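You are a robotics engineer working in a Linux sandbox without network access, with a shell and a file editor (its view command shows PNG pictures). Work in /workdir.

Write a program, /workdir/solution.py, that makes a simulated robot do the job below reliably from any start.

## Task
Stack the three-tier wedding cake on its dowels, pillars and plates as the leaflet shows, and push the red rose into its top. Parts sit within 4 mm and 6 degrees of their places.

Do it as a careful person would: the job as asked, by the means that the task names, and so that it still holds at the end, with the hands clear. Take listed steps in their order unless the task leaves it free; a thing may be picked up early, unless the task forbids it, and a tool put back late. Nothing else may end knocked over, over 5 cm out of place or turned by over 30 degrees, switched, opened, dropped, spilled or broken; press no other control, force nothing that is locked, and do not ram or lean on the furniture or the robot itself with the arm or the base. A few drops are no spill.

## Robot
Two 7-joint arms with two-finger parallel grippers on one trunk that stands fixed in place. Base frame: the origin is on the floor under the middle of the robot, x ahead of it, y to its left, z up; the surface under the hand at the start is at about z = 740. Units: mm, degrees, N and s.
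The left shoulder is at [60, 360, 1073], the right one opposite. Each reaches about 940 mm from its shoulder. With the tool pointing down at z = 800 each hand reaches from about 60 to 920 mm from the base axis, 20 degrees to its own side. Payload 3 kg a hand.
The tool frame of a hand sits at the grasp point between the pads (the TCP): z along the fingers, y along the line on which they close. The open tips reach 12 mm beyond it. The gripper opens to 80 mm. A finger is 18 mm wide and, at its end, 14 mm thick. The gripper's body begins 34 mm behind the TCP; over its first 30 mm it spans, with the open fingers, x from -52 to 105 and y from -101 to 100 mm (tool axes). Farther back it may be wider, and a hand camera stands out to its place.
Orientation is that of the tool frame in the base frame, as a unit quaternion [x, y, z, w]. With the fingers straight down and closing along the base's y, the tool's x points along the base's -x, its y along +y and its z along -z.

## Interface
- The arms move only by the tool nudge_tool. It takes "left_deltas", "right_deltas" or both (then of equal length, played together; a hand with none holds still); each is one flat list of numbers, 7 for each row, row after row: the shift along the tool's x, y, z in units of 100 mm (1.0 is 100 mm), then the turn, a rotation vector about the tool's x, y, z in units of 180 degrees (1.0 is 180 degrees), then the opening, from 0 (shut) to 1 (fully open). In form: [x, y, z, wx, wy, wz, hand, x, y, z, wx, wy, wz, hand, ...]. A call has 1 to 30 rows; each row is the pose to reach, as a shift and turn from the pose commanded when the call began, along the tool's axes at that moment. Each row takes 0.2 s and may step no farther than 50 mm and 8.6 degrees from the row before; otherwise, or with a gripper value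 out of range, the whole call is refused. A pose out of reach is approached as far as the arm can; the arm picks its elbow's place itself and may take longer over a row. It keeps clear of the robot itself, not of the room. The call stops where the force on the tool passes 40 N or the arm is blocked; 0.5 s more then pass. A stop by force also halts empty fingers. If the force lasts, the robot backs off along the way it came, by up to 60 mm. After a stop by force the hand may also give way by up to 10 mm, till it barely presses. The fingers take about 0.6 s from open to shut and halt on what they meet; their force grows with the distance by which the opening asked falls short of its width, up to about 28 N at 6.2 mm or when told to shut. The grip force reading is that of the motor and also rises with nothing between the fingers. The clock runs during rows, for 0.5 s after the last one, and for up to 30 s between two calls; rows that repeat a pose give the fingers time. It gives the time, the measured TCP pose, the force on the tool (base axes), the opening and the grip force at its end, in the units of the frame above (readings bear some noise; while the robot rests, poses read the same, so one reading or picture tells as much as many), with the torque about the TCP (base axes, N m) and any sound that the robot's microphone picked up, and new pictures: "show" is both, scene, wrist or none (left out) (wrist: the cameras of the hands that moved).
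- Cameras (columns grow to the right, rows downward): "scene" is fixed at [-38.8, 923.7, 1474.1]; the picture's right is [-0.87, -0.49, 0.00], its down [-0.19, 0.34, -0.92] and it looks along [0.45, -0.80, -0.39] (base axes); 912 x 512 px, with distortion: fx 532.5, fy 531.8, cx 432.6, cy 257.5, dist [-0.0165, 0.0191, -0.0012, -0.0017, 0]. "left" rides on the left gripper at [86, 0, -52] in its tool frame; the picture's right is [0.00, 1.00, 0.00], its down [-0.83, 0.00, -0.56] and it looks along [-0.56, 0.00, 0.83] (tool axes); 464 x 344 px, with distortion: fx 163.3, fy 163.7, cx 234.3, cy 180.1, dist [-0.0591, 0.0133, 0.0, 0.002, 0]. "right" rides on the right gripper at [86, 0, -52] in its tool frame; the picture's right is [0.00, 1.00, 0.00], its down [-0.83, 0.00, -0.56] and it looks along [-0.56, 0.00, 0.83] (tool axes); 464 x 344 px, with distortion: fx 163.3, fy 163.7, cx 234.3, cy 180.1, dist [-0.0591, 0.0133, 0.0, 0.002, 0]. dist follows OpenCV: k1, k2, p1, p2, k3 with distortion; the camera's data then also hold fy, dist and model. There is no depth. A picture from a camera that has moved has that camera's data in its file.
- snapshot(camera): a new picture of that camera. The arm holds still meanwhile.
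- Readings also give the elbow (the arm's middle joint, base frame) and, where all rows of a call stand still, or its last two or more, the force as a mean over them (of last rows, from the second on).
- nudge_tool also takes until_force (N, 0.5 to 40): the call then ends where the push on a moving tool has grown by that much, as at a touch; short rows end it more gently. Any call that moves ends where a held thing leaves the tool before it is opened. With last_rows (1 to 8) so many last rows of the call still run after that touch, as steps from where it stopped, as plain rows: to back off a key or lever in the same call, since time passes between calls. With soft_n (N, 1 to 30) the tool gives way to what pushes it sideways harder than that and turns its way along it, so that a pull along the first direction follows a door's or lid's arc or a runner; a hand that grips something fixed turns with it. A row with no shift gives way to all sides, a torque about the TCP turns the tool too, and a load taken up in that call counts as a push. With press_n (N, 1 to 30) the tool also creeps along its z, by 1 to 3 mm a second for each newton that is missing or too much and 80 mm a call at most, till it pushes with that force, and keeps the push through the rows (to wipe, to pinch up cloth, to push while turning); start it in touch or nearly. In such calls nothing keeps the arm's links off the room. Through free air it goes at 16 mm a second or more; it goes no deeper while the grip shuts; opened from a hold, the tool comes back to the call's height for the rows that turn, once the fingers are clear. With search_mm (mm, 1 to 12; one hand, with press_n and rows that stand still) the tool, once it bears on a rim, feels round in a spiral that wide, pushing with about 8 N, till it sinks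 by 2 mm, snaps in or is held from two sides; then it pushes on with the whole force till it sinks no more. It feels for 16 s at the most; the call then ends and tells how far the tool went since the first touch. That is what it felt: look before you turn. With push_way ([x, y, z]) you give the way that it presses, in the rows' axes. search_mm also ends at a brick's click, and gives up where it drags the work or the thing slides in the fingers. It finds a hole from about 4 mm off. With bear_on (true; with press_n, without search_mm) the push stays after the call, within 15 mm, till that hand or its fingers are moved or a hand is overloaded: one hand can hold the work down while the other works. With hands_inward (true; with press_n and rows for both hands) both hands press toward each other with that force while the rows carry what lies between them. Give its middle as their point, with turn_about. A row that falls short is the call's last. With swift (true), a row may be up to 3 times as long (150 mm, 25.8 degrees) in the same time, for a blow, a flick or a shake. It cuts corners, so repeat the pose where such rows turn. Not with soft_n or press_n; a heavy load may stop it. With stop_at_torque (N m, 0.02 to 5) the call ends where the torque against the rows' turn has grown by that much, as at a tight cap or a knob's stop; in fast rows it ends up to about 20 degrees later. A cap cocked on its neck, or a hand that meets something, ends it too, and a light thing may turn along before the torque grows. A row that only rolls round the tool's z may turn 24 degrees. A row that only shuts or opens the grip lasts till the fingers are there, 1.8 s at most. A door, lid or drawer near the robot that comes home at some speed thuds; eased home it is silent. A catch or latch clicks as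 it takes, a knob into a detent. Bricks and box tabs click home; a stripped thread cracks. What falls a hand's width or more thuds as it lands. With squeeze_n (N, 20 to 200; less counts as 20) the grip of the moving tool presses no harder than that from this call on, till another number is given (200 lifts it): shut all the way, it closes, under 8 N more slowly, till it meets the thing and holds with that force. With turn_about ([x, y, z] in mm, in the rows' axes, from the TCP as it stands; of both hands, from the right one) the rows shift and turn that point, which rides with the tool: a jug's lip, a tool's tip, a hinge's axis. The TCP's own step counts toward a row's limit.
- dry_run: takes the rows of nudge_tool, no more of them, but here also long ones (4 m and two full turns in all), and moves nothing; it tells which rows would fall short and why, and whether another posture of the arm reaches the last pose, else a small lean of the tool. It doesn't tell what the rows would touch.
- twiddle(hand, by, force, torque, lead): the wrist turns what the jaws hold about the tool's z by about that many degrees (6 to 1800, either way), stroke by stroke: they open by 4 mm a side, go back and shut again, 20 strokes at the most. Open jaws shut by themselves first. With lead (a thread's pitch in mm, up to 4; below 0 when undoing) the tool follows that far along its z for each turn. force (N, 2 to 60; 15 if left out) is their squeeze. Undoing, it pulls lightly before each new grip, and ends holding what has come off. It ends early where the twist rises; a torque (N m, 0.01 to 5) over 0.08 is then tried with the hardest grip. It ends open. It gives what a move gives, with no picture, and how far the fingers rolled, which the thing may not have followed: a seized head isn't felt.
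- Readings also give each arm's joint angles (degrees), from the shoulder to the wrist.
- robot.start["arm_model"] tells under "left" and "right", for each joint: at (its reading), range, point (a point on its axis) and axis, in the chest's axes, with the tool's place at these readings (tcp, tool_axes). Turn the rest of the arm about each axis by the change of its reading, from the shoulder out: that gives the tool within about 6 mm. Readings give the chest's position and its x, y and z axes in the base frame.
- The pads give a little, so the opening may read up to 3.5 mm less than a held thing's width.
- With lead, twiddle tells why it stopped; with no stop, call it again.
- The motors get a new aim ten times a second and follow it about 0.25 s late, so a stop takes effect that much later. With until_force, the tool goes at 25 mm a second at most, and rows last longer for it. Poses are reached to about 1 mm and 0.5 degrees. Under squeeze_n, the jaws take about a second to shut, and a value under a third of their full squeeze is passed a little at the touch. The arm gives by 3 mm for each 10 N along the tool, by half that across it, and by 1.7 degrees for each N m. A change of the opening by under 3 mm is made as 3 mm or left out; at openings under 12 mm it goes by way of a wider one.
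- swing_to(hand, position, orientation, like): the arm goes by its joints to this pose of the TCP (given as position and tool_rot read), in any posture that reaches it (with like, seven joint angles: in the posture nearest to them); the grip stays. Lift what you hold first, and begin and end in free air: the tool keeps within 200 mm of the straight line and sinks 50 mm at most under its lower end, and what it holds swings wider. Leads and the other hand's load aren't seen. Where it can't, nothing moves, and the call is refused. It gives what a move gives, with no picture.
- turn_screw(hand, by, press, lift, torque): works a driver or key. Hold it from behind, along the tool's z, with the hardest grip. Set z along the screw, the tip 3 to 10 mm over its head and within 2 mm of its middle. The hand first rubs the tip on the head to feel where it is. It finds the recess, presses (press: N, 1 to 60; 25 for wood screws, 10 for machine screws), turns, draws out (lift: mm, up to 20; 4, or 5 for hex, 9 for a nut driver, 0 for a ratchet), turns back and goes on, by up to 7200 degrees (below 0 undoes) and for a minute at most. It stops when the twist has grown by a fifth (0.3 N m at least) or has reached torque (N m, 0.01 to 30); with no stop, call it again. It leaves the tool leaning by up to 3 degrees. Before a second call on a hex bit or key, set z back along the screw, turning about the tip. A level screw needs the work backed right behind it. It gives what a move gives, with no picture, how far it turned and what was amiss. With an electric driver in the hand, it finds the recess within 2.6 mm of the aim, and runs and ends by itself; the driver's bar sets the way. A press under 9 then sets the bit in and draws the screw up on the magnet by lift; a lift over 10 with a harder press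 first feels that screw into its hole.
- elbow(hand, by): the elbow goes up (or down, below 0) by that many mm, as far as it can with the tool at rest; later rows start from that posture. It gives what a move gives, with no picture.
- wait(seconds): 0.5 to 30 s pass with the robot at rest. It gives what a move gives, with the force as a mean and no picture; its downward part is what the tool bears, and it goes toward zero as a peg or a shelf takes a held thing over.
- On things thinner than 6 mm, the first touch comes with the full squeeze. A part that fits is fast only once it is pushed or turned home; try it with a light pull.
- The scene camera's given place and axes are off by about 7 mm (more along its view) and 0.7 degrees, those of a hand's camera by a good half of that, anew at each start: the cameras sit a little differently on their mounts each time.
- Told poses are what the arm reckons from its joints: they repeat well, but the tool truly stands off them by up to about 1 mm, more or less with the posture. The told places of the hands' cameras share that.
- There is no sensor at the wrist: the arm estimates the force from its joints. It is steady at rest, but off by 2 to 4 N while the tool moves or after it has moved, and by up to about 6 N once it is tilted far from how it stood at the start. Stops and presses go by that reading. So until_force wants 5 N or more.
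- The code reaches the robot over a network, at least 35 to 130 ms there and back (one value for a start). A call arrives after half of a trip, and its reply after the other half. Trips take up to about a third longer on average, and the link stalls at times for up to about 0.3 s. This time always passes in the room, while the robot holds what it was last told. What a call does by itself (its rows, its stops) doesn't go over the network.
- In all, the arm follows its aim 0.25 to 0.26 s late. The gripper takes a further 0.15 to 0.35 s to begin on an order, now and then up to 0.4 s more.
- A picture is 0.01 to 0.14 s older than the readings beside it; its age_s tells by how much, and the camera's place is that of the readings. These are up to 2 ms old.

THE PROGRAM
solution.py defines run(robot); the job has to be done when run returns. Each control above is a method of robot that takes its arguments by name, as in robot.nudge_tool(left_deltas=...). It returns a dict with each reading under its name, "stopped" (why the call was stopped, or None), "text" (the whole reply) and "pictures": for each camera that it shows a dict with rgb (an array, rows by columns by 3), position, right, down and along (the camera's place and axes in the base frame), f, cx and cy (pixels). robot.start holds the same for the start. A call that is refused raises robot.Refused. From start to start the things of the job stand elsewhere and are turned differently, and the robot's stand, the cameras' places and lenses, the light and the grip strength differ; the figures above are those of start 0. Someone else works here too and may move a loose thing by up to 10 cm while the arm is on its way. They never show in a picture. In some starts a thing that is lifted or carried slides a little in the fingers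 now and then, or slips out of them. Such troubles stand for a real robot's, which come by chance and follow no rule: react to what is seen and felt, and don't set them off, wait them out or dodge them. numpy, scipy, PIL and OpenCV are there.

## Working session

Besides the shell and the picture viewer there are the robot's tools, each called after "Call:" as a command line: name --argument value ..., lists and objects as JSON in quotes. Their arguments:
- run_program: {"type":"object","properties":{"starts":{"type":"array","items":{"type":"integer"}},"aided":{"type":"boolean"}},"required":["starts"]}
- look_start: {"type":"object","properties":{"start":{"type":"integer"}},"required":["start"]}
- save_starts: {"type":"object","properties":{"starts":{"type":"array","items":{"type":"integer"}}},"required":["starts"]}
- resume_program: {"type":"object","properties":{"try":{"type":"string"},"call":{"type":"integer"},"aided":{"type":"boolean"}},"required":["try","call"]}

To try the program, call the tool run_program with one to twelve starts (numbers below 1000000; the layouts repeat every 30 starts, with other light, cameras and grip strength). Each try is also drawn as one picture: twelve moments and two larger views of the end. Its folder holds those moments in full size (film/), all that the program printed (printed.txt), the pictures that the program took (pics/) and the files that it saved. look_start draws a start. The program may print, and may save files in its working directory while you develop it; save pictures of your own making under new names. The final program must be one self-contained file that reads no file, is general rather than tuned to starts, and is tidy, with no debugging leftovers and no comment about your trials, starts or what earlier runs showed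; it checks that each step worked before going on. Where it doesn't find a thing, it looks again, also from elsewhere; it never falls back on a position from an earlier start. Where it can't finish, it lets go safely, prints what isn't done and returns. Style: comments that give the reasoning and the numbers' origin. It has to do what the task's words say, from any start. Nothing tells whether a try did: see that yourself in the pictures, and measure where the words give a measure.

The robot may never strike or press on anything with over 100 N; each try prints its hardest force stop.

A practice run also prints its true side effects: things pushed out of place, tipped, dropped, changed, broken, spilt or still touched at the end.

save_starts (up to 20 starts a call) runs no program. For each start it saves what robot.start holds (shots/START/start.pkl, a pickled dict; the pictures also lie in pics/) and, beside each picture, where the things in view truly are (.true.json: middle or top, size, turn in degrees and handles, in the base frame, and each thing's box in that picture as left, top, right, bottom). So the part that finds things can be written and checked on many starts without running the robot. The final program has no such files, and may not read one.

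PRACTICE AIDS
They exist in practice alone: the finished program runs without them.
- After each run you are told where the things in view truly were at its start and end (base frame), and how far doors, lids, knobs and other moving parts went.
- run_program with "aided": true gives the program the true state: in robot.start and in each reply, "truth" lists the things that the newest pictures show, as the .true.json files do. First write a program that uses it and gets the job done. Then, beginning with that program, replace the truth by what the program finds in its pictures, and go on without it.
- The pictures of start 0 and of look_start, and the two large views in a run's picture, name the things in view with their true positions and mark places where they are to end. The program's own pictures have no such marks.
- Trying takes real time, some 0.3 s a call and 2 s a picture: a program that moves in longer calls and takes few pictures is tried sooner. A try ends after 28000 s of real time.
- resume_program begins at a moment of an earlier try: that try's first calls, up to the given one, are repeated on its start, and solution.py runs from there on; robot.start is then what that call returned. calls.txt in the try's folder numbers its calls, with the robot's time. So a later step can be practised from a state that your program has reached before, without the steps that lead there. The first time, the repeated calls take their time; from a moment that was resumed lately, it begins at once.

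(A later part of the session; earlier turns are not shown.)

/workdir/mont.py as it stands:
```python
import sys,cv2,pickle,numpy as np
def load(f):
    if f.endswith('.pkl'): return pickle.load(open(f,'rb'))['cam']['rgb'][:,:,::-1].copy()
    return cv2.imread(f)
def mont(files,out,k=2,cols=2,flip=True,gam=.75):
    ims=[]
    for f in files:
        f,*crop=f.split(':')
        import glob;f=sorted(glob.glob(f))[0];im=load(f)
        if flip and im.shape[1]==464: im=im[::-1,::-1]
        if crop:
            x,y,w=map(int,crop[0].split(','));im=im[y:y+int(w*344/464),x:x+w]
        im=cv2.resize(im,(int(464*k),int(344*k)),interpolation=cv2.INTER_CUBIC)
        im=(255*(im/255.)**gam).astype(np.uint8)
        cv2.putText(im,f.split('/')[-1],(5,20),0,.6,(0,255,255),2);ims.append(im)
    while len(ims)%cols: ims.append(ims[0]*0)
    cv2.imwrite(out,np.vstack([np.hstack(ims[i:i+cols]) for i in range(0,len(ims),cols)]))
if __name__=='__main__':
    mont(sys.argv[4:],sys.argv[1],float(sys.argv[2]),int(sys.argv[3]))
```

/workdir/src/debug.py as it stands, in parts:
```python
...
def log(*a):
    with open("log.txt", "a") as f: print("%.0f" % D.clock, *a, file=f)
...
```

Call:
run_program --starts '[9,11,12,13]' --aided true

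```text
start 9: the program ran to its end; ended at 677 s after 463 calls; force stops 0; side effects: none; picture: runs/032_start9/film.png
truly, at the start (base frame, mm): bottom cake tier middle [795.0, 50.0, 796.0], turned -90.0 degrees; long cake dowel middle [630.0, -115.0, 814.0], turned -90.0 degrees; long cake pillar middle [697.0, -115.0, 780.0], turned -90.0 degrees; long cake dowel middle [630.0, -163.0, 814.0], turned -90.0 degrees; long cake pillar middle [697.0, -177.0, 780.0], turned -90.0 degrees; long cake dowel middle [630.0, -211.0, 814.0], turned -90.0 degrees; long cake pillar middle [697.0, -239.0, 780.0], turned -90.0 degrees; long cake dowel middle [630.0, -259.0, 814.0], turned -90.0 degrees; long cake pillar middle [697.0, -301.0, 780.0], turned -90.0 degrees; large separator plate middle [830.0, -255.0, 765.0], turned -90.0 degrees; middle cake tier middle [700.0, 320.0, 808.0], turned -90.0 degrees; short cake dowel middle [780.0, -115.0, 797.0], turned -90.0 degrees; short cake pillar middle [630.0, 110.0, 772.0], turned -90.0 degrees; short cake dowel middle [830.0, -115.0, 797.0], turned -90.0 degrees; short cake pillar middle [630.0, 50.0, 772.0], turned -90.0 degrees; short cake dowel middle [880.0, -115.0, 797.0], turned -90.0 degrees
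truly, at the end (base frame, mm): bottom cake tier middle [795.0, 50.0, 796.0], turned -90.0 degrees; long cake pillar middle [833.0, 14.0, 872.0], turned -89.0 degrees; long cake pillar middle [759.0, 14.0, 872.0], turned -67.0 degrees; long cake pillar middle [759.0, 88.0, 872.0], turned -89.0 degrees; large separator plate middle [796.0, 51.0, 906.0], turned -90.0 degrees; middle cake tier middle [796.0, 51.0, 943.0], turned -92.0 degrees; short cake pillar middle [830.0, 49.0, 1001.0], turned -87.0 degrees; short cake pillar middle [778.0, 22.0, 1001.0], turned -81.0 degrees; short cake pillar middle [780.0, 81.0, 1001.0], turned -83.0 degrees; small separator plate middle [796.0, 51.0, 1028.0], turned -92.0 degrees; top cake tier middle [797.0, 51.0, 1056.0], turned -98.0 degrees; large red sugar rose middle [1066.0, 63.0, 756.0], turned 106.0 degrees
Done: survey of the table
Done: long dowels
Done: long pillars
Done: large plate
Done: middle tier
Done: short dowels
Done: short pillars
Done: small plate
Done: top tier
Setback: the right arm fell short
Setback: no rose is to be seen standing on the table
Setback: no rose is to be seen standing on the table
Setback: no rose is to be seen standing on the table
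Gave up: four attempts failed. Not done: rose.

start 11: the program ran to its end; ended at 748 s after 492 calls; force stops 0; side effects: none; picture: runs/032_start11/film.png
truly, at the start (base frame, mm): bottom cake tier middle [795.0, 50.0, 796.0], turned -90.0 degrees; long cake dowel middle [630.0, -115.0, 814.0], turned -90.0 degrees; long cake pillar middle [697.0, -115.0, 780.0], turned -90.0 degrees; long cake dowel middle [630.0, -163.0, 814.0], turned -90.0 degrees; long cake pillar middle [697.0, -177.0, 780.0], turned -90.0 degrees; long cake dowel middle [630.0, -211.0, 814.0], turned -90.0 degrees; long cake pillar middle [697.0, -239.0, 780.0], turned -90.0 degrees; long cake dowel middle [630.0, -259.0, 814.0], turned -90.0 degrees; long cake pillar middle [697.0, -301.0, 780.0], turned -90.0 degrees; large separator plate middle [830.0, -255.0, 765.0], turned -90.0 degrees; middle cake tier middle [700.0, 320.0, 808.0], turned -90.0 degrees; short cake dowel middle [780.0, -115.0, 797.0], turned -90.0 degrees; short cake pillar middle [630.0, 110.0, 772.0], turned -90.0 degrees; short cake dowel middle [830.0, -115.0, 797.0], turned -90.0 degrees; short cake pillar middle [630.0, 50.0, 772.0], turned -90.0 degrees; short cake dowel middle [880.0, -115.0, 797.0], turned -90.0 degrees
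truly, at the end (base frame, mm): bottom cake tier middle [795.0, 50.0, 796.0], turned -90.0 degrees; long cake pillar middle [833.0, 13.0, 872.0], turned -90.0 degrees; long cake pillar middle [832.0, 87.0, 872.0], turned -76.0 degrees; long cake pillar middle [759.0, 13.0, 872.0], turned -69.0 degrees; long cake pillar middle [759.0, 87.0, 872.0], turned -86.0 degrees; large separator plate middle [797.0, 50.0, 906.0], turned -90.0 degrees; middle cake tier middle [796.0, 49.0, 943.0], turned -93.0 degrees; short cake pillar middle [831.0, 47.0, 1001.0], turned -89.0 degrees; short cake pillar middle [778.0, 20.0, 1001.0], turned -82.0 degrees; short cake pillar middle [781.0, 79.0, 1001.0], turned -81.0 degrees; small separator plate middle [797.0, 49.0, 1028.0], turned -93.0 degrees; top cake tier middle [797.0, 49.0, 1056.0], turned -106.0 degrees; large red sugar rose middle [1004.0, 191.0, 756.0], turned -61.0 degrees
Done: survey of the table
Done: long dowels
Done: long pillars
Done: large plate
Done: middle tier
Done: short dowels
Done: short pillars
Done: small plate
Setback: the fingers closed on nothing
Done: top tier
Setback: the right arm fell short
Setback: no rose is to be seen standing on the table
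Setback: no rose is to be seen standing on the table
Setback: no rose is to be seen standing on the table
Gave up: four attempts failed. Not done: rose.

start 12: the program ran to its end; ended at 684 s after 460 calls; force stops 0; side effects: none; picture: runs/032_start12/film.png
truly, at the start (base frame, mm): bottom cake tier middle [795.0, 50.0, 796.0], turned -90.0 degrees; long cake dowel middle [630.0, -115.0, 814.0], turned -90.0 degrees; long cake pillar middle [697.0, -115.0, 780.0], turned -90.0 degrees; long cake dowel middle [630.0, -163.0, 814.0], turned -90.0 degrees; long cake pillar middle [697.0, -177.0, 780.0], turned -90.0 degrees; long cake dowel middle [630.0, -211.0, 814.0], turned -90.0 degrees; long cake pillar middle [697.0, -239.0, 780.0], turned -90.0 degrees; long cake dowel middle [630.0, -259.0, 814.0], turned -90.0 degrees; long cake pillar middle [697.0, -301.0, 780.0], turned -90.0 degrees; large separator plate middle [830.0, -255.0, 765.0], turned -90.0 degrees; middle cake tier middle [700.0, 320.0, 808.0], turned -90.0 degrees; short cake dowel middle [780.0, -115.0, 797.0], turned -90.0 degrees; short cake pillar middle [630.0, 110.0, 772.0], turned -90.0 degrees; short cake dowel middle [830.0, -115.0, 797.0], turned -90.0 degrees; short cake pillar middle [630.0, 50.0, 772.0], turned -90.0 degrees; short cake dowel middle [880.0, -115.0, 797.0], turned -90.0 degrees
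truly, at the end (base frame, mm): bottom cake tier middle [795.0, 50.0, 796.0], turned -90.0 degrees; long cake pillar middle [833.0, 13.0, 872.0], turned -90.0 degrees; long cake pillar middle [833.0, 87.0, 872.0], turned -74.0 degrees; long cake pillar middle [759.0, 14.0, 872.0], turned -68.0 degrees; long cake pillar middle [759.0, 87.0, 872.0], turned -90.0 degrees; large separator plate middle [797.0, 51.0, 906.0], turned -90.0 degrees; middle cake tier middle [796.0, 50.0, 943.0], turned -92.0 degrees; short cake pillar middle [830.0, 49.0, 1001.0], turned -90.0 degrees; short cake pillar middle [778.0, 21.0, 1001.0], turned -82.0 degrees; short cake pillar middle [781.0, 80.0, 1001.0], turned -81.0 degrees; small separator plate middle [796.0, 51.0, 1028.0], turned -92.0 degrees; top cake tier middle [797.0, 51.0, 1056.0], turned -90.0 degrees; large red sugar rose middle [948.0, 140.0, 767.0], turned -149.0 degrees
Done: survey of the table
Done: long dowels
Done: long pillars
Done: large plate
Done: middle tier
Done: short dowels
Done: short pillars
Done: small plate
Done: top tier
Setback: the right arm fell short
Setback: no rose is to be seen standing on the table
Setback: no rose is to be seen standing on the table
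Setback: no rose is to be seen standing on the table
Gave up: four attempts failed. Not done: rose.

start 13: the program ran to its end; ended at 573 s after 391 calls; force stops 0; side effects: none; picture: runs/032_start13/film.png
truly, at the start (base frame, mm): bottom cake tier middle [795.0, 50.0, 796.0], turned -90.0 degrees; long cake dowel middle [630.0, -115.0, 814.0], turned -90.0 degrees; long cake pillar middle [697.0, -115.0, 780.0], turned -90.0 degrees; long cake dowel middle [630.0, -163.0, 814.0], turned -90.0 degrees; long cake pillar middle [697.0, -177.0, 780.0], turned -90.0 degrees; long cake dowel middle [630.0, -211.0, 814.0], turned -90.0 degrees; long cake pillar middle [697.0, -239.0, 780.0], turned -90.0 degrees; long cake dowel middle [630.0, -259.0, 814.0], turned -90.0 degrees; long cake pillar middle [697.0, -301.0, 780.0], turned -90.0 degrees; large separator plate middle [830.0, -255.0, 765.0], turned -90.0 degrees; middle cake tier middle [700.0, 320.0, 808.0], turned -90.0 degrees; short cake dowel middle [780.0, -115.0, 797.0], turned -90.0 degrees; short cake pillar middle [630.0, 110.0, 772.0], turned -90.0 degrees; short cake dowel middle [830.0, -115.0, 797.0], turned -90.0 degrees; short cake pillar middle [630.0, 50.0, 772.0], turned -90.0 degrees; short cake dowel middle [880.0, -115.0, 797.0], turned -90.0 degrees
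truly, at the end (base frame, mm): bottom cake tier middle [795.0, 50.0, 796.0], turned -90.0 degrees; long cake pillar middle [833.0, 14.0, 872.0], turned -91.0 degrees; long cake pillar middle [759.0, 14.0, 872.0], turned -68.0 degrees; long cake pillar middle [759.0, 88.0, 872.0], turned -84.0 degrees; large separator plate middle [797.0, 51.0, 906.0], turned -90.0 degrees; middle cake tier middle [797.0, 51.0, 943.0], turned -93.0 degrees; short cake pillar middle [830.0, 49.0, 1001.0], turned -90.0 degrees; short cake pillar middle [778.0, 22.0, 1001.0], turned -83.0 degrees; short cake pillar middle [781.0, 81.0, 1001.0], turned -81.0 degrees; small separator plate middle [860.0, 375.0, 765.0], turned -90.0 degrees; top cake tier middle [865.0, 240.0, 777.0], turned -90.0 degrees; large red sugar rose middle [631.0, -314.0, 783.0], turned -90.0 degrees
Done: survey of the table
Done: long dowels
Done: long pillars
Done: large plate
Done: middle tier
Done: short dowels
Gave up: the short pillar is not to be seen at its place. Not done: short pillars, small plate, top tier, rose.
```

```bash
cd /workdir; grep -v '^[0-9]* spot' runs/032_start9/log.txt | sed 's/np.float64//g; s/array//g; s/ T\[bottom.*//; s/ cake / /' | cut -c1-200
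```

```text
12 calib left True [ 0.1 -0.9 -3.  -0.5 -0.1 -0.2] [(([794.6,  50.2, 841.3]), (135.0)), (([699.4, 320. , 844.1]), (120.0))]
27 calib right True [ 0.3 -1.  -0.9 -0.2  0.2  0.4] [(([795. ,  50. , 841.2]), (134.9)), (([700.2, 320.2, 843.1]), (119.8))]
27 PRINT Done: survey of the table call 18
27 plan long dowel [ 630.  -114.   873.9] left lean 30 yaws -38 -22 call 18
40   v9 inspect [ 630.1 -114.7  873.9] d [ 0.1 -0.7  0. ] fit 0.97 T[long dowel [ 630. -115.] y-90 t0 z[754. 874.]]
47   picked gap 11.2 F 34.6 q [ 32  37   6 103 -18  10  16]
52   carried [831.4  86.1 969.9] gap 11.2 F 34.9 q [12 43  9 81 -8 27  1]
52     held long dowel off [ 0.6 -0.1  0.1] tilt 0
52   v10 measure_tier [795.2  50.  840.9] d [ 0.2 -0.  -0. ] fit 0.80
66   v11 confirm [795.7  49.5 841.9] d [ 0.5 -0.5  0. ] fit 0.97 T[long dowel [832.  86.] y-75 t0 z[767. 887.]]
66   v11 measure_tier [795.5  49.5 840.6] d [ 0.4 -0.5 -0.4] fit 0.92
66 plan long dowel [ 630.  -162.   873.9] left lean 30 yaws -38 -22 call 39
69   v12 inspect [ 629.9 -162.5  873.9] d [-0.1 -0.5  0. ] fit 0.97 T[long dowel [ 630. -163.] y-90 t0 z[754. 874.]]
76   picked gap 11.2 F 34.8 q [ 38  42   4  95 -17  14  18]
80   carried [831.7  12.4 969.8] gap 11.2 F 35.0 q [21 49  5 71 -8 31  7]
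80     held long dowel off [ 0.3 -0.4  0.2] tilt 0
80   v13 measure_tier [795.4  50.3 840.9] d [-0.1  0.8 -0. ] fit 0.53
94   v14 confirm [795.7  50.1 841.9] d [ 0.3 -0.1  0. ] fit 0.96 T[long dowel [832.  13.] y-75 t0 z[767. 887.]]
94   v14 measure_tier [795.   50.4 842.1] d [-0.4  0.1  1.1] fit 0.66
94 plan long dowel [ 630.  -210.   873.9] left lean 30 yaws -45 -22 call 59
97   v15 inspect [ 630.  -210.7  873.9] d [ 0.  -0.7  0. ] fit 0.97 T[long dowel [ 630. -211.] y-90 t0 z[754. 874.]]
104   picked gap 11.2 F 34.3 q [ 38  48   8  85 -15  18   9]
108   carried [759.4  87.3 970.1] gap 11.2 F 35.2 q [ 15  31   6 102  -6  18   2]
108     held long dowel off [-0.4 -0.3 -0.1] tilt 0
108   v16 measure_tier [795.4  50.1 841.1] d [ 0.4 -0.4  0.1] fit 0.94
122   v17 confirm [795.9  49.9 841.9] d [ 0.5 -0.1  0. ] fit 0.99 T[long dowel [759.  87.] y-67 t0 z[767. 887.]]
122   v17 measure_tier [795.8  49.9 841.1] d [ 0.5 -0.1  0.2] fit 0.94
122 plan long dowel [ 630.  -258.   873.9] right lean 30 yaws 15 30 call 79
129   v18 inspect [ 629.7 -258.8  873.9] d [-0.3 -0.8  0. ] fit 0.97 T[long dowel [ 630. -259.] y-90 t0 z[754. 874.]]
135   picked gap 11.0 F 35.5 q [  1  18  13 138  27  -6 -30]
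138   carried [758.9  13.2 970.3] gap 11.0 F 34.7 q [29 38 -1 90  4 23 -5]
138     held long dowel off [ 1.1 -0.2 -0.3] tilt 0
138   v19 measure_tier [794.8  50.1 842.4] d [-1.   0.1  1.5] fit 0.96
151   v20 confirm [795.8  50.7 841.9] d [1.  0.6 0. ] fit 0.99 T[long dowel [758.  13.] y-75 t0 z[767. 887.]]
151   v20 measure_tier [795.8  50.7 842.3] d [1.  0.6 1.4] fit 0.96
151 PRINT Done: long dowels call 97
151 plan long pillar [ 696.  -177.   809.9] left lean 30 yaws -38 -22 call 97
162   v22 inspect [ 696.5 -176.   809.9] d [0.5 1.  0. ] fit 0.58 T[long pillar [ 697. -177.] y-90 t0 z[750. 810.]]
169   picked gap 24.8 F 35.4 q [ 38  60   3  73 -10  18  10]
173   carried [831.7  87.7 952.6] gap 24.8 F 35.1 q [16 44  5 82 -3 25 -2]
173     held long pillar off [ 1.3 -0.7  0.4] tilt 0
173   v23 measure_tier [795.4  49.9 842.3] d [-0.4 -0.8  1.4] fit 0.89
185   v24 confirm [794.1  50.3 841.9] d [-1.4  0.4  0. ] fit 0.99 T[long pillar [833.  86.] y-75 t0 z[842. 902.]]
185   v24 measure_tier [795.8  49.4 841.1] d [ 0.4 -0.5  0.1] fit 0.86
185 plan long pillar [ 696.  -114.   809.9] right lean 30 yaws 22 22 call 119
194   v26 inspect [ 696.5 -115.2  809.9] d [ 0.5 -1.2  0. ] fit 0.80 T[long pillar [ 697. -115.] y-90 t0 z[750. 810.]]
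201   picked gap 25.4 F 35.2 q [ 26  38   0 114  28  -3 -26]
205   carried [832.3  11.9 952.8] gap 25.4 F 34.8 q [ 38  54 -18  65  20  33  -5]
205     held long pillar off [1.7 0.1 0.2] tilt 0
205   v27 measure_tier [795.5  50.9 841.1] d [-0.3  1.5  0.1] fit 0.87
218   v28 confirm [794.   50.1 841.9] d [-1.5 -0.9  0. ] fit 1.00 T[long pillar [833.  14.] y-90 t0 z[842. 902.]]
218   v28 measure_tier [795.5  50.9 840.9] d [0. 0. 0.] fit 0.84
218 plan long pillar [ 696.  -300.   809.9] right lean 30 yaws 30 30 call 142
224   v30 inspect [ 696.9 -301.   809.9] d [ 0.9 -1.   0. ] fit 0.69 T[long pillar [ 697. -301.] y-90 t0 z[750. 810.]]
231   picked gap 25.0 F 34.8 q [ -2  33  12 117  62   5 -84]
236   carried [759.1  87.5 952.7] gap 25.0 F 34.9 q [ 44  47 -15  77  17  28  -6]
236     held long pillar off [-0.1 -0.5  0.3] tilt 0
236   v31 measure_tier [795.8  50.6 840.8] d [ 0.4 -0.4 -0.1] fit 0.98
249   v32 confirm [793.7  49.7 841.9] d [-2.1 -0.9  0. ] fit 1.00 T[long pillar [759.  87.] y-90 t0 z[842. 902.]]
249   v32 measure_tier [795.9  50.4 840.7] d [ 0.  -0.1 -0.2] fit 0.99
249 plan long pillar [ 696.  -237.   809.9] right lean 30 yaws 8 30 call 164
255   v34 inspect [ 696.5 -239.2  809.9] d [ 0.5 -2.2  0. ] fit 0.50 T[long pillar [ 697. -239.] y-90 t0 z[750. 810.]]
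262   picked gap 24.8 F 35.3 q [ 19  35  -2 120  38  -6 -28]
266   carried [759.4  13.9 952.4] gap 24.8 F 34.9 q [ 44  41 -18  89  26  24 -19]
266     held long pillar off [-0.4 -0.9  0.6] tilt 0
266   v35 measure_tier [796.4  51.1 840.6] d [ 0.5  0.7 -0.4] fit 0.86
279   v36 confirm [793.9  50.3 841.9] d [-2.5 -0.9  0. ] fit 1.00 T[long pillar [759.  14.] y-68 t0 z[842. 902.]]
279   v36 measure_tier [795.7  51.1 840.8] d [-0.7  0.  -0.1] fit 0.95
279 PRINT Done: long pillars call 186
279 plan large plate [ 828.  -255.   779.9] right lean 30 yaws 22 22 call 186
284   v38 inspect [ 829.5 -254.3  779.9] d [1.5 0.7 0. ] fit 0.57 T[large separator plate [ 830. -255.] y-90 t0 z[750. 780.]]
290   picked gap 13.0 F 34.7 q [ 13  52  -4  88  40  14 -47]
295   carried [796.1  50.5 951.1] gap 13.0 F 35.4 q [ 45  52 -23  71  22  31  -3]
298     held large separator plate off [-0.1 -0.5  1.4] tilt 1
298   v39 pegs 45.5 fit 0.73 T[large separator plate [796.  50.] y-90 t1 z[919. 951.]]
311   v40 confirm [795.6  51.1 920.9] d [-0.1  0.   0. ] fit 0.38 T[large separator plate [796.  50.] y-90 t0 z[891. 921.]]
311 PRINT Done: large plate call 210
320   v41 fit_middle_tier [795.5  50.3 920.9] d [-0.2 -0.9  0. ] fit 0.55 T[large separator plate [796.  50.] y-90 t0 z[891. 921.]]
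322   v42 measure_tier [699.7 319.  843.2] d [-0.5 -1.1  0.4] fit 1.00 T[middle tier [700. 320.] y-90 t0 z[772. 844.]]
330   v43 measure_tier [699.4 320.8 843.4] d [-0.4  1.8  0.5] fit 1.00 T[middle tier [700. 320.] y-90 t0 z[772. 844.]]
383 PRINT Done: middle tier call 256
383 plan short dowel [ 780.  -114.   839.9] right lean 35 yaws 22 30 call 256
387   v49 inspect [ 778.9 -114.8  839.9] d [-1.1 -0.8  0. ] fit 0.97 T[short dowel [ 780. -115.] y-90 t0 z[754. 840.]]
394   picked gap 7.9 F 34.7 q [ 16  44   3 100   7   1 -11]
397   carried [ 828.2   49.3 1074.3] gap 7.9 F 35.2 q [27 47  2 60  0 38 -2]
397     held short dowel off [ 0.8 -0.3  0.7] tilt 0
397   v50 measure_tier [794.9  51.9 978.3] d [0.5 1.  0.4] fit 1.00 T[middle tier [795.  51.] y-93 t0 z[907. 979.]]
410   v51 confirm [795.7  52.2 978.9] d [0.9 0.4 0. ] fit 0.99 T[short dowel [830.  50.] y-81 t0 z[ 923. 1009.]]
410   v51 measure_tier [795.6  52.1 978.4] d [0.7 0.2 0.5] fit 1.00 T[middle tier [795.  51.] y-92 t0 z[907. 979.]]
410 plan short dowel [ 828.  -114.   839.9] right lean 35 yaws 38 30 call 275
414   v52 inspect [ 829.1 -114.8  839.9] d [ 1.1 -0.8  0. ] fit 0.93 T[short dowel [ 830. -115.] y-90 t0 z[754. 840.]]
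419   picked gap 7.9 F 34.4 q [  5  52  16  85  11  12 -36]
424   carried [ 780.5   82.8 1074.1] gap 7.9 F 35.1 q [30 40  2 71 -4 33  4]
424     held short dowel off [ 0.5 -0.8 -0.1] tilt 0
424   v53 measure_tier [795.6  52.2 978.3] d [0.  0.1 0.4] fit 0.98 T[middle tier [795.  51.] y-92 t0 z[907. 979.]]
437   v54 confirm [795.6  52.2 978.9] d [0. 0. 0.] fit 0.98 T[short dowel [780.  82.] y-98 t0 z[ 923. 1009.]]
437   v54 measure_tier [795.3  52.1 979.1] d [-0.3 -0.1  1.1] fit 0.99 T[middle tier [795.  51.] y-92 t0 z[907. 979.]]
437 plan short dowel [ 879.  -114.   839.9] right lean 35 yaws 30 30 call 294
440   v55 inspect [ 879.5 -114.3  839.9] d [ 0.5 -0.3  0. ] fit 0.94 T[short dowel [ 880. -115.] y-90 t0 z[754. 840.]]
448   picked gap 7.9 F 35.1 q [  9  61  11  68   3  18 -21]
452   carried [ 776.3   23.7 1073.3] gap 7.9 F 35.0 q [25 33  4 84 -2 28 -1]
452     held short dowel off [ 0.7 -0.7 -0.3] tilt 0
452   v56 measure_tier [796.   52.6 977.9] d [ 0.7  0.5 -0. ] fit 0.74 T[middle tier [795.  51.] y-92 t0 z[907. 979.]]
461   stop ['play', 'attempt', 'lower'] stopped in row 7 (right hand): the force on the tool changed by as much as was asked; the  [1.1, -0.2, 1.7] [-1.4, 0.0, -3.0]
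463   stop ['play', 'attempt', 'lower'] stopped in row 4 (right hand): the force on the tool changed by as much as was asked; the  [0.9, -0.8, 1.2] [-0.9, -0.5, 1.0]
463   lower stopped at [ 777.8   23.6 1019.3] goal 1001.9
467   v57 confirm [796.3  52.  978.9] d [ 0.4 -0.6  0. ] fit 0.99 T[short dowel [778.  22.] y-74 t0 z[ 923. 1009.]]
467   v57 measure_tier [795.5  51.6 979.6] d [-0.5 -1.   1.6] fit 0.96 T[middle tier [796.  51.] y-92 t0 z[907. 979.]]
467 PRINT Done: short dowels call 316
467 plan short pillar [630.  108.  794.9] left lean 30 yaws -22 -22 call 316
477   v59 inspect [629.4 110.7 794.9] d [-0.6  2.7  0. ] fit 0.81 T[short pillar [630. 110.] y-90 t0 z[750. 795.]]
484   picked gap 20.7 F 34.8 q [ 25  34   0 128   8 -13  -5]
488   carried [ 829.9   50.2 1059.3] gap 20.7 F 34.7 q [28 40 -8 73  8 38 -5]
488     held short pillar off [ 0.1 -0.2  0.7] tilt 1
488   v60 measure_tier [795.8  51.6 979.7] d [0.4 0.  1.8] fit 0.97 T[middle tier [796.  51.] y-92 t0 z[907. 979.]]
501   v61 confirm [794.2  52.3 978.9] d [-1.6  0.6  0. ] fit 0.99 T[short pillar [830.  50.] y-90 t0 z[ 979. 1024.]]
501   v61 measure_tier [796.3  51.1 977.9] d [ 0.5 -0.5  0. ] fit 0.98 T[middle tier [796.  51.] y-92 t0 z[907. 979.]]
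501 plan short pillar [630.   48.  794.9] left lean 30 yaws -30 -22 call 339
507   v63 inspect [629.1  50.1 794.9] d [-0.9  2.1  0. ] fit 0.82 T[short pillar [630.  50.] y-90 t0 z[750. 795.]]
514   picked gap 20.5 F 35.2 q [ 26  37   2 122  -3  -9   1]
518   carried [ 778.    22.2 1059.5] gap 20.5 F 35.0 q [22 32  3 86 -6 33  6]
518     held short pillar off [ 1.  -0.2 -0.5] tilt 0
518   v64 measure_tier [796.2  51.4 978.4] d [-0.1  0.3  0.5] fit 0.93 T[middle tier [796.  51.] y-92 t0 z[907. 979.]]
530   v65 confirm [794.5  52.3 978.9] d [-1.6  0.9  0. ] fit 0.99 T[short pillar [778.  22.] y-81 t0 z[ 979. 1024.]]
530   v65 measure_tier [796.6  51.8 977.8] d [ 0.5  0.4 -0.1] fit 0.97 T[middle tier [796.  51.] y-92 t0 z[907. 979.]]
530 plan short pillar [630.   -9.  794.9] left lean 30 yaws -30 -22 call 361
536   v67 inspect [629.   -9.7 794.9] d [-1.  -0.7  0. ] fit 0.83 T[short pillar [630. -10.] y-90 t0 z[750. 795.]]
543   picked gap 20.5 F 35.8 q [ 34  40  -4 115 -20  -5  22]
547   carried [ 781.4   82.4 1060.2] gap 20.5 F 34.9 q [14 28  9 92 -6 30  2]
547     held short pillar off [ 0.6 -0.4  0.8] tilt 0
547   v68 measure_tier [797.7  50.7 977.7] d [ 1.  -1.  -0.2] fit 0.68 T[middle tier [796.  51.] y-92 t0 z[907. 979.]]
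560   v69 confirm [793.9  52.  978.9] d [-3.8  1.3  0. ] fit 0.99 T[short pillar [780.  81.] y-83 t0 z[ 979. 1024.]]
561   v70 confirm [795.2  52.4 978.9] d [-2.5  1.6  0. ] fit 0.99 T[short pillar [780.  81.] y-83 t0 z[ 979. 1024.]]
561   v70 measure_tier [797.1  49.8 977.1] d [-0.5 -1.  -0.8] fit 0.96 T[middle tier [796.  51.] y-92 t0 z[907. 979.]]
561 PRINT Done: short pillars call 385
561 plan small plate [861.  375.  779.9] left lean 35 yaws -8 -8 call 385
566   v72 inspect [859.5 375.4 779.9] d [-1.5  0.4  0. ] fit 0.73 T[small separator plate [860. 375.] y-90 t0 z[750. 780.]]
572   picked gap 12.8 F 34.6 q [-10  56  10  86  -4   4 -10]
577   carried [ 796.6   49.4 1072.6] gap 12.8 F 34.6 q [ 22  31   2  86 -20  30  30]
581     held small separator plate off [0.4 0.6 0.9] tilt 0
581   v73 pegs 0.0 fit 0.83 T[small separator plate [797.  50.] y-90 t0 z[1041. 1072.]]
582     held small separator plate off [ 0.3 -0.1  1.1] tilt 0
582   v74 pegs 117.5 fit 0.80 T[small separator plate [797.  50.] y-92 t0 z[1042. 1073.]]
594   v75 confirm [ 795.3   51.3 1042.9] d [-1.9  1.5  0. ] fit 0.71 T[small separator plate [796.  51.] y-92 t0 z[1013. 1043.]]
594 PRINT Done: small plate call 409
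594 plan top tier [864.  240.  805.4] left lean 25 yaws -15 -22 call 409
603   v77 inspect [864.  240.7 805.4] d [0.  0.7 0. ] fit 0.82 
609   stop ['play', 'attempt', 'set_opening'] stopped in row 3 (left hand): the held thing left the tool; the commanded pose is now the  [0.0, -1.1, 1.4] [0.1, -0.3, -1.5]
610   stop ['play', 'attempt', 'set_opening'] stopped in row 3 (left hand): the held thing left the tool; the commanded pose is now the  [-0.2, -0.9, 0.2] [-0.2, -0.2, -1.6]
612   stop ['play', 'attempt', 'set_opening'] stopped in row 3 (left hand): the held thing left the tool; the commanded pose is now the  [-0.9, -1.7, 0.3] [0.0, -0.2, -1.6]
615   picked gap 55.1 F 7.0 q [ 2 58  8 76 -7 22 -4]
620   carried [ 797.5   50.1 1102.4] gap 55.1 F 6.5 q [ 14  34  12  75 -10  47   5]
627   stop ['play', 'attempt', 'lower'] stopped in row 3 (left hand): the force on the tool changed by as much as was asked; the c [0.2, -0.6, -0.4] [0.0, -1.2, -0.3]
629   stop ['play', 'attempt', 'lower'] stopped in row 3 (left hand): the force on the tool changed by as much as was asked; the c [0.9, 0.8, -0.4] [0.2, 0.4, -0.2]
629   lower stopped at [ 797.2   50.2 1078.8] goal 1072.9
634   v79 confirm [ 794.8   50.9 1084.4] d [-2.3  1.1  0. ] fit 0.78 
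634 PRINT Done: top tier call 436
634 plan rose [ 630.  -315.   810.9] right lean 35 yaws 8 30 call 436
642   v81 inspect [ 631.3 -312.7  810.9] d [1.3 2.3 0. ] fit 0.56 
650   picked gap 43.7 F 34.7 q [  24   29  -13  118  137    3 -130]
656   carried [ 797.3   50.1 1150.1] gap 43.7 F 34.6 q [ 40  39 -18  64  16  43  -8]
656   v82 fit_rose [ 794.6   50.3 1084.4] d [-2.5  0.5  0. ] fit 1.00 
665   stop ['play', 'attempt', 'lower'] stopped in row 3 (right hand): the force on the tool changed by as much as was asked; the  [0.1, 0.8, 1.1] [-0.6, 0.6, 0.9]
667   stop ['play', 'attempt', 'lower'] stopped in row 3 (right hand): the force on the tool changed by as much as was asked; the  [0.2, 0.8, 0.9] [-1.0, 1.4, -0.5]
667   lower stopped at [ 795.1   49.5 1124.7] goal 1102.4
668   SOUND ['play', 'attempt', 'set_opening'] thud
671   v83 confirm [ 790.6   51.3 1112.4] d [-4.  1.  0.] fit -0.02 
672   SHORT ['play', 'go', 'travel', 'confirm'] [(([ 779.9,   74.9, 1211.1]), ([  9.9, -17.9, -14.1]), (7.6), ([ 38,  53, -18,  28,  11,  72,   8]))] 
672 PRINT Setback: the right arm fell short call 462
672 PRINT Setback: no rose is to be seen standing on the table call 462
672 PRINT Setback: no rose is to be seen standing on the table call 462
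672 PRINT Setback: no rose is to be seen standing on the table call 462
672 PRINT Gave up: four attempts failed. Not done: rose. call 462
677 end cpu 25 calls 463 pics 83
```

View /workdir/runs/032_start9/film.png

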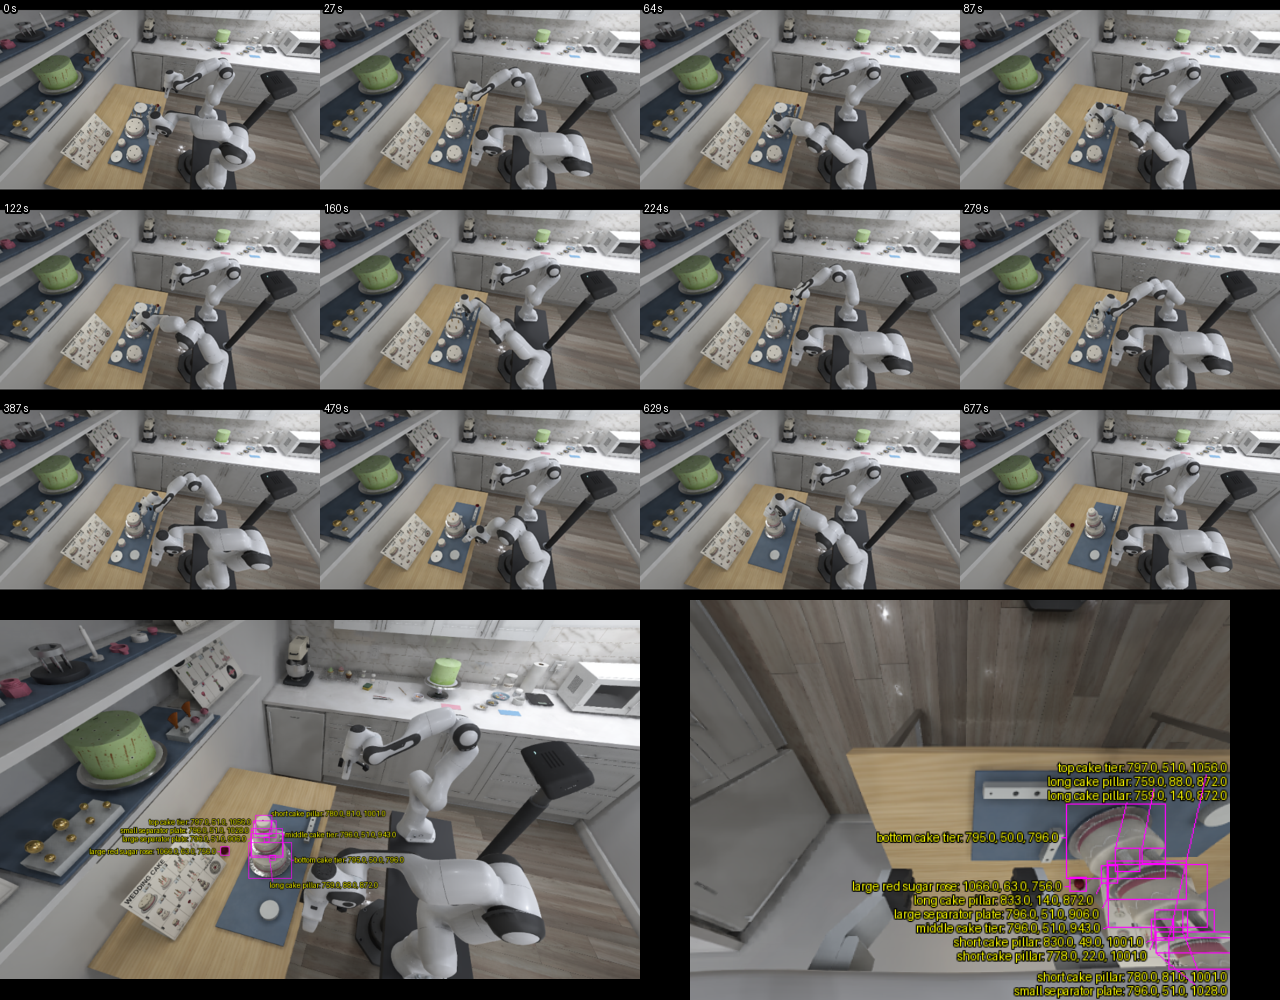

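```bash
cd /workdir && cat > lg.sh <<'E'
#!/bin/bash
grep -v '^[0-9]* spot' runs/$1*/log.txt | sed 's/np.float64//g; s/array//g; s/ T\[bottom.*//; s/ cake / /; s/separator //; s/the force on the tool changed by as much as was asked;[a-z ]*/FORCE /; s/; the commanded pose is now the//'"; s/'play', //; s/'attempt', //; s/stopped in //" | cut -c1-190
E
chmod +x lg.sh; for s in 11 12; do echo == $s; ./lg.sh 032_start$s | awk '/Done: short pillars/{f=1} f' | grep -v 'no rose'; done; echo == 13; ./lg.sh 032_start13 | tail -12; for s in 11 12 13; do echo; ./lg.sh 032_start$s | awk '/Done: short pillars/{exit} /felt|stop|SOUND|SHORT|Setback/'; done
```

```text
== 11
602 PRINT Done: short pillars call 396
602 plan small plate [858.  372.  780.7] left lean 35 yaws -8 -8 call 396
608   v73 inspect [858.7 374.1 780.7] d [0.7 2.1 0. ] fit 0.77 
615   picked gap 12.6 F 41.2 q [-10  56  10  86  -6   4  -8]
620   carried [ 796.4   48.8 1074.4] gap 12.6 F 41.3 q [ 19  31   6  86 -23  31  32]
624   v74 pegs 0.0 fit 0.79 
626   v75 pegs 116.5 fit 0.84 
639   v76 confirm [ 796.    48.7 1043.5] d [-0.4 -0.1  0. ] fit 0.75 T[short pillar [778.  20.] y-82 t0 z[ 979. 1024.]]
639 PRINT Done: small plate call 422
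639 plan top tier [864.  240.  806.2] left lean 25 yaws -15 -22 call 422
649   v78 inspect [863.9 240.3 806.2] d [-0.1  0.3  0. ] fit 0.86 
659 PRINT Setback: the fingers closed on nothing call 434
670 plan top tier [809.9 315.4 806.2] left lean 25 yaws -8 -22 call 442
675   v83 inspect [808.5 316.4 806.2] d [-1.4  1.   0. ] fit 0.86 
681   stop ['set_opening'] row 3 (left hand): the held thing left the tool  [-2.2, -0.3, 0.5] [2.9, 1.6, -0.1]
684   picked gap 57.1 F 4.3 q [-3 47  6 97 -7 12  0]
689   carried [ 796.5   49.  1103.4] gap 57.1 F 4.5 q [ 13  34  14  75 -11  48   6]
698   stop ['lower'] row 3 (left hand): FORCE [-0.9, 0.6, -1.9] [2.3, 1.2, -0.2]
703   v85 confirm [ 794.5   49.5 1085. ] d [-1.9  0.6  0. ] fit 0.79 
703 PRINT Done: top tier call 465
703 plan rose [ 633.  -315.   811.7] right lean 35 yaws 8 30 call 465
712   v87 inspect [ 631.4 -313.6  811.7] d [-1.6  1.4  0. ] fit 0.61 
720   picked gap 43.7 F 40.4 q [  23   29  -12  119  137    3 -129]
726   carried [ 796.7   49.4 1151. ] gap 43.7 F 40.4 q [32 38 -5 64  5 43 -4]
726   v88 fit_rose [ 794.8   47.7 1085. ] d [-1.5 -1.1  0. ] fit 1.00 
736   stop ['lower'] row 3 (right hand): FORCE [-0.9, -0.1, -0.5] [3.7, 0.4, 1.6]
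737   stop ['lower'] row 3 (right hand): FORCE [-0.8, -0.3, -0.6] [2.7, -0.9, 3.4]
737   lower stopped at [ 794.8   47.2 1126.7] goal 1103.0
739   SOUND ['set_opening'] thud
742   v89 confirm [ 789.3   44.2 1113. ] d [-5.5 -3.5  0. ] fit -0.00 
743   SHORT ['go', 'travel', 'confirm'] [(([ 780.7,   72.2, 1213.7]), ([ 10.7, -18.4, -13.5]), (8.0), ([34, 53, -8, 26,  2, 72, 10]))] 
743 PRINT Setback: the right arm fell short call 491
743 PRINT Gave up: four attempts failed. Not done: rose. call 491
748 end cpu 27 calls 492 pics 89
== 12
568 PRINT Done: short pillars call 383
568 plan small plate [858.  372.  780.1] left lean 35 yaws -8 -8 call 383
573   v72 inspect [859.  373.9 780.1] d [1.  1.9 0. ] fit 0.75 
580   picked gap 12.6 F 30.3 q [-10  56  10  86  -4   4 -10]
585   carried [ 796.6   49.7 1074.2] gap 12.6 F 29.8 q [ 21  31   3  86 -20  31  30]
589   v73 pegs 0.0 fit 0.65 
590   v74 pegs 118.0 fit 0.59 
602   v75 confirm [ 795.2   49.3 1042.9] d [-1.1 -0.2  0. ] fit 0.72 T[short pillar [778.  21.] y-82 t0 z[ 979. 1024.]]
602 PRINT Done: small plate call 408
602 plan top tier [864.  237.  805.6] left lean 25 yaws -22 -22 call 408
611   v77 inspect [863.2 239.8 805.6] d [-0.8  2.8  0. ] fit 0.84 
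618   stop ['set_opening'] row 3 (left hand): the held thing left the tool  [-2.5, -2.2, 3.2] [2.5, -1.7, 0.7]
622   picked gap 57.1 F 4.1 q [ -2  58  13  76  -6  23 -15]
627   carried [ 796.7   49.2 1102.9] gap 57.1 F 4.4 q [ 13  34  13  74 -10  48   6]
636   stop ['lower'] row 3 (left hand): FORCE [-0.8, -2.2, -0.7] [1.5, -1.7, 0.1]
641   v79 confirm [ 794.9   50.6 1084.4] d [-1.5  1.1  0. ] fit 0.81 
641 PRINT Done: top tier call 434
641 plan rose [ 630.  -315.   811.1] right lean 35 yaws 8 30 call 434
650   v81 inspect [ 630.5 -314.2  811.1] d [0.5 0.8 0. ] fit 0.68 
657   picked gap 44.0 F 30.6 q [  23   29  -12  119  138    3 -130]
664   carried [ 796.9   49.2 1150.9] gap 44.0 F 29.7 q [ 39  39 -15  64  14  43  -7]
664   v82 fit_rose [ 794.9   49.1 1084.4] d [-1.5 -0.4  0. ] fit 1.00 
672   stop ['lower'] row 3 (right hand): FORCE [-0.5, 0.8, 1.3] [1.9, -0.8, 2.2]
673   stop ['lower'] row 3 (right hand): FORCE [-0.6, 0.7, 1.3] [2.7, -0.8, 0.9]
673   lower stopped at [ 795.2   48.9 1127.3] goal 1102.4
674   SOUND ['set_opening'] thud
677   v83 confirm [ 796.4   50.1 1112.4] d [1.5 1.  0. ] fit 0.00 
679   SHORT ['go', 'travel', 'confirm'] [(([ 781.7,   71.8, 1213.5]), ([ 11.3, -20.5, -14.3]), (8.3), ([ 36,  55, -17,  23,  11,  73,   8]))] 
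679 PRINT Setback: the right arm fell short call 459
679 PRINT Gave up: four attempts failed. Not done: rose. call 459
684 end cpu 26 calls 460 pics 83
== 13
536   v66 confirm [795.3  50.9 979.2] d [-2.9  0.4  0. ] fit 1.00 T[short pillar [778.  22.] y-83 t0 z[ 979. 1024.]]
536   v66 measure_tier [798.1  50.1 977.6] d [-0.  -0.5 -0.6] fit 1.00 T[middle tier [797.  51.] y-93 t0 z[907. 979.]]
536 plan short pillar [630.   -9.  795.4] left lean 30 yaws -30 -22 call 364
542   v68 inspect [629.3 -10.7 795.4] d [-0.7 -1.7  0. ] fit 0.90 T[short pillar [630. -10.] y-90 t0 z[750. 795.]]
549   picked gap 20.4 F 38.1 q [ 34  40  -4 115 -20  -5  22]
553   carried [ 782.9   79.8 1059.9] gap 20.4 F 37.5 q [14 28  8 92 -6 31  2]
553   v69 measure_tier [798.3  49.2 977.7] d [ 0.2 -0.9 -0.5] fit 0.74 T[middle tier [797.  51.] y-93 t0 z[907. 979.]]
566   v70 confirm [793.8  51.7 979.2] d [-4.5  2.5  0. ] fit 1.00 T[short dowel [781.  81.] y-108 t0 z[ 923. 1009.]]
568   v71 confirm [795.2  52.1 979.2] d [-3.1  2.9  0. ] fit 1.00 T[short dowel [781.  81.] y-108 t0 z[ 923. 1009.]]
570   v72 confirm [794.3  50.1 979.2] d [-4.   0.9  0. ] fit 1.00 T[short dowel [781.  81.] y-108 t0 z[ 923. 1009.]]
570 PRINT Gave up: the short pillar is not to be seen at its place. Not done: short pillars, small plate, top tier, rose. call 390
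573 end cpu 21 calls 391 pics 72

286   felt at [760.   14.8 933.8] lag 2.3 goal 931.5
292   felt at [761.4  15.  934.1] lag 2.6 goal 931.5
```

```bash
cd /workdir && python3 mont.py v/a.png 1.3 3 "runs/032_start9/v078*" "runs/032_start9/v079*" "runs/032_start9/v080*" "runs/032_start9/v081*" "runs/032_start9/v082*" "runs/032_start9/v083*"; grep -h held runs/032*/log.txt | sed 's/ cake//; s/separator //' | awk '{$1="";print}' | sort | cut -c1-60 | paste - - - | column -t -s$'\t' | head -30
```

```text
bash: column: command not found
```

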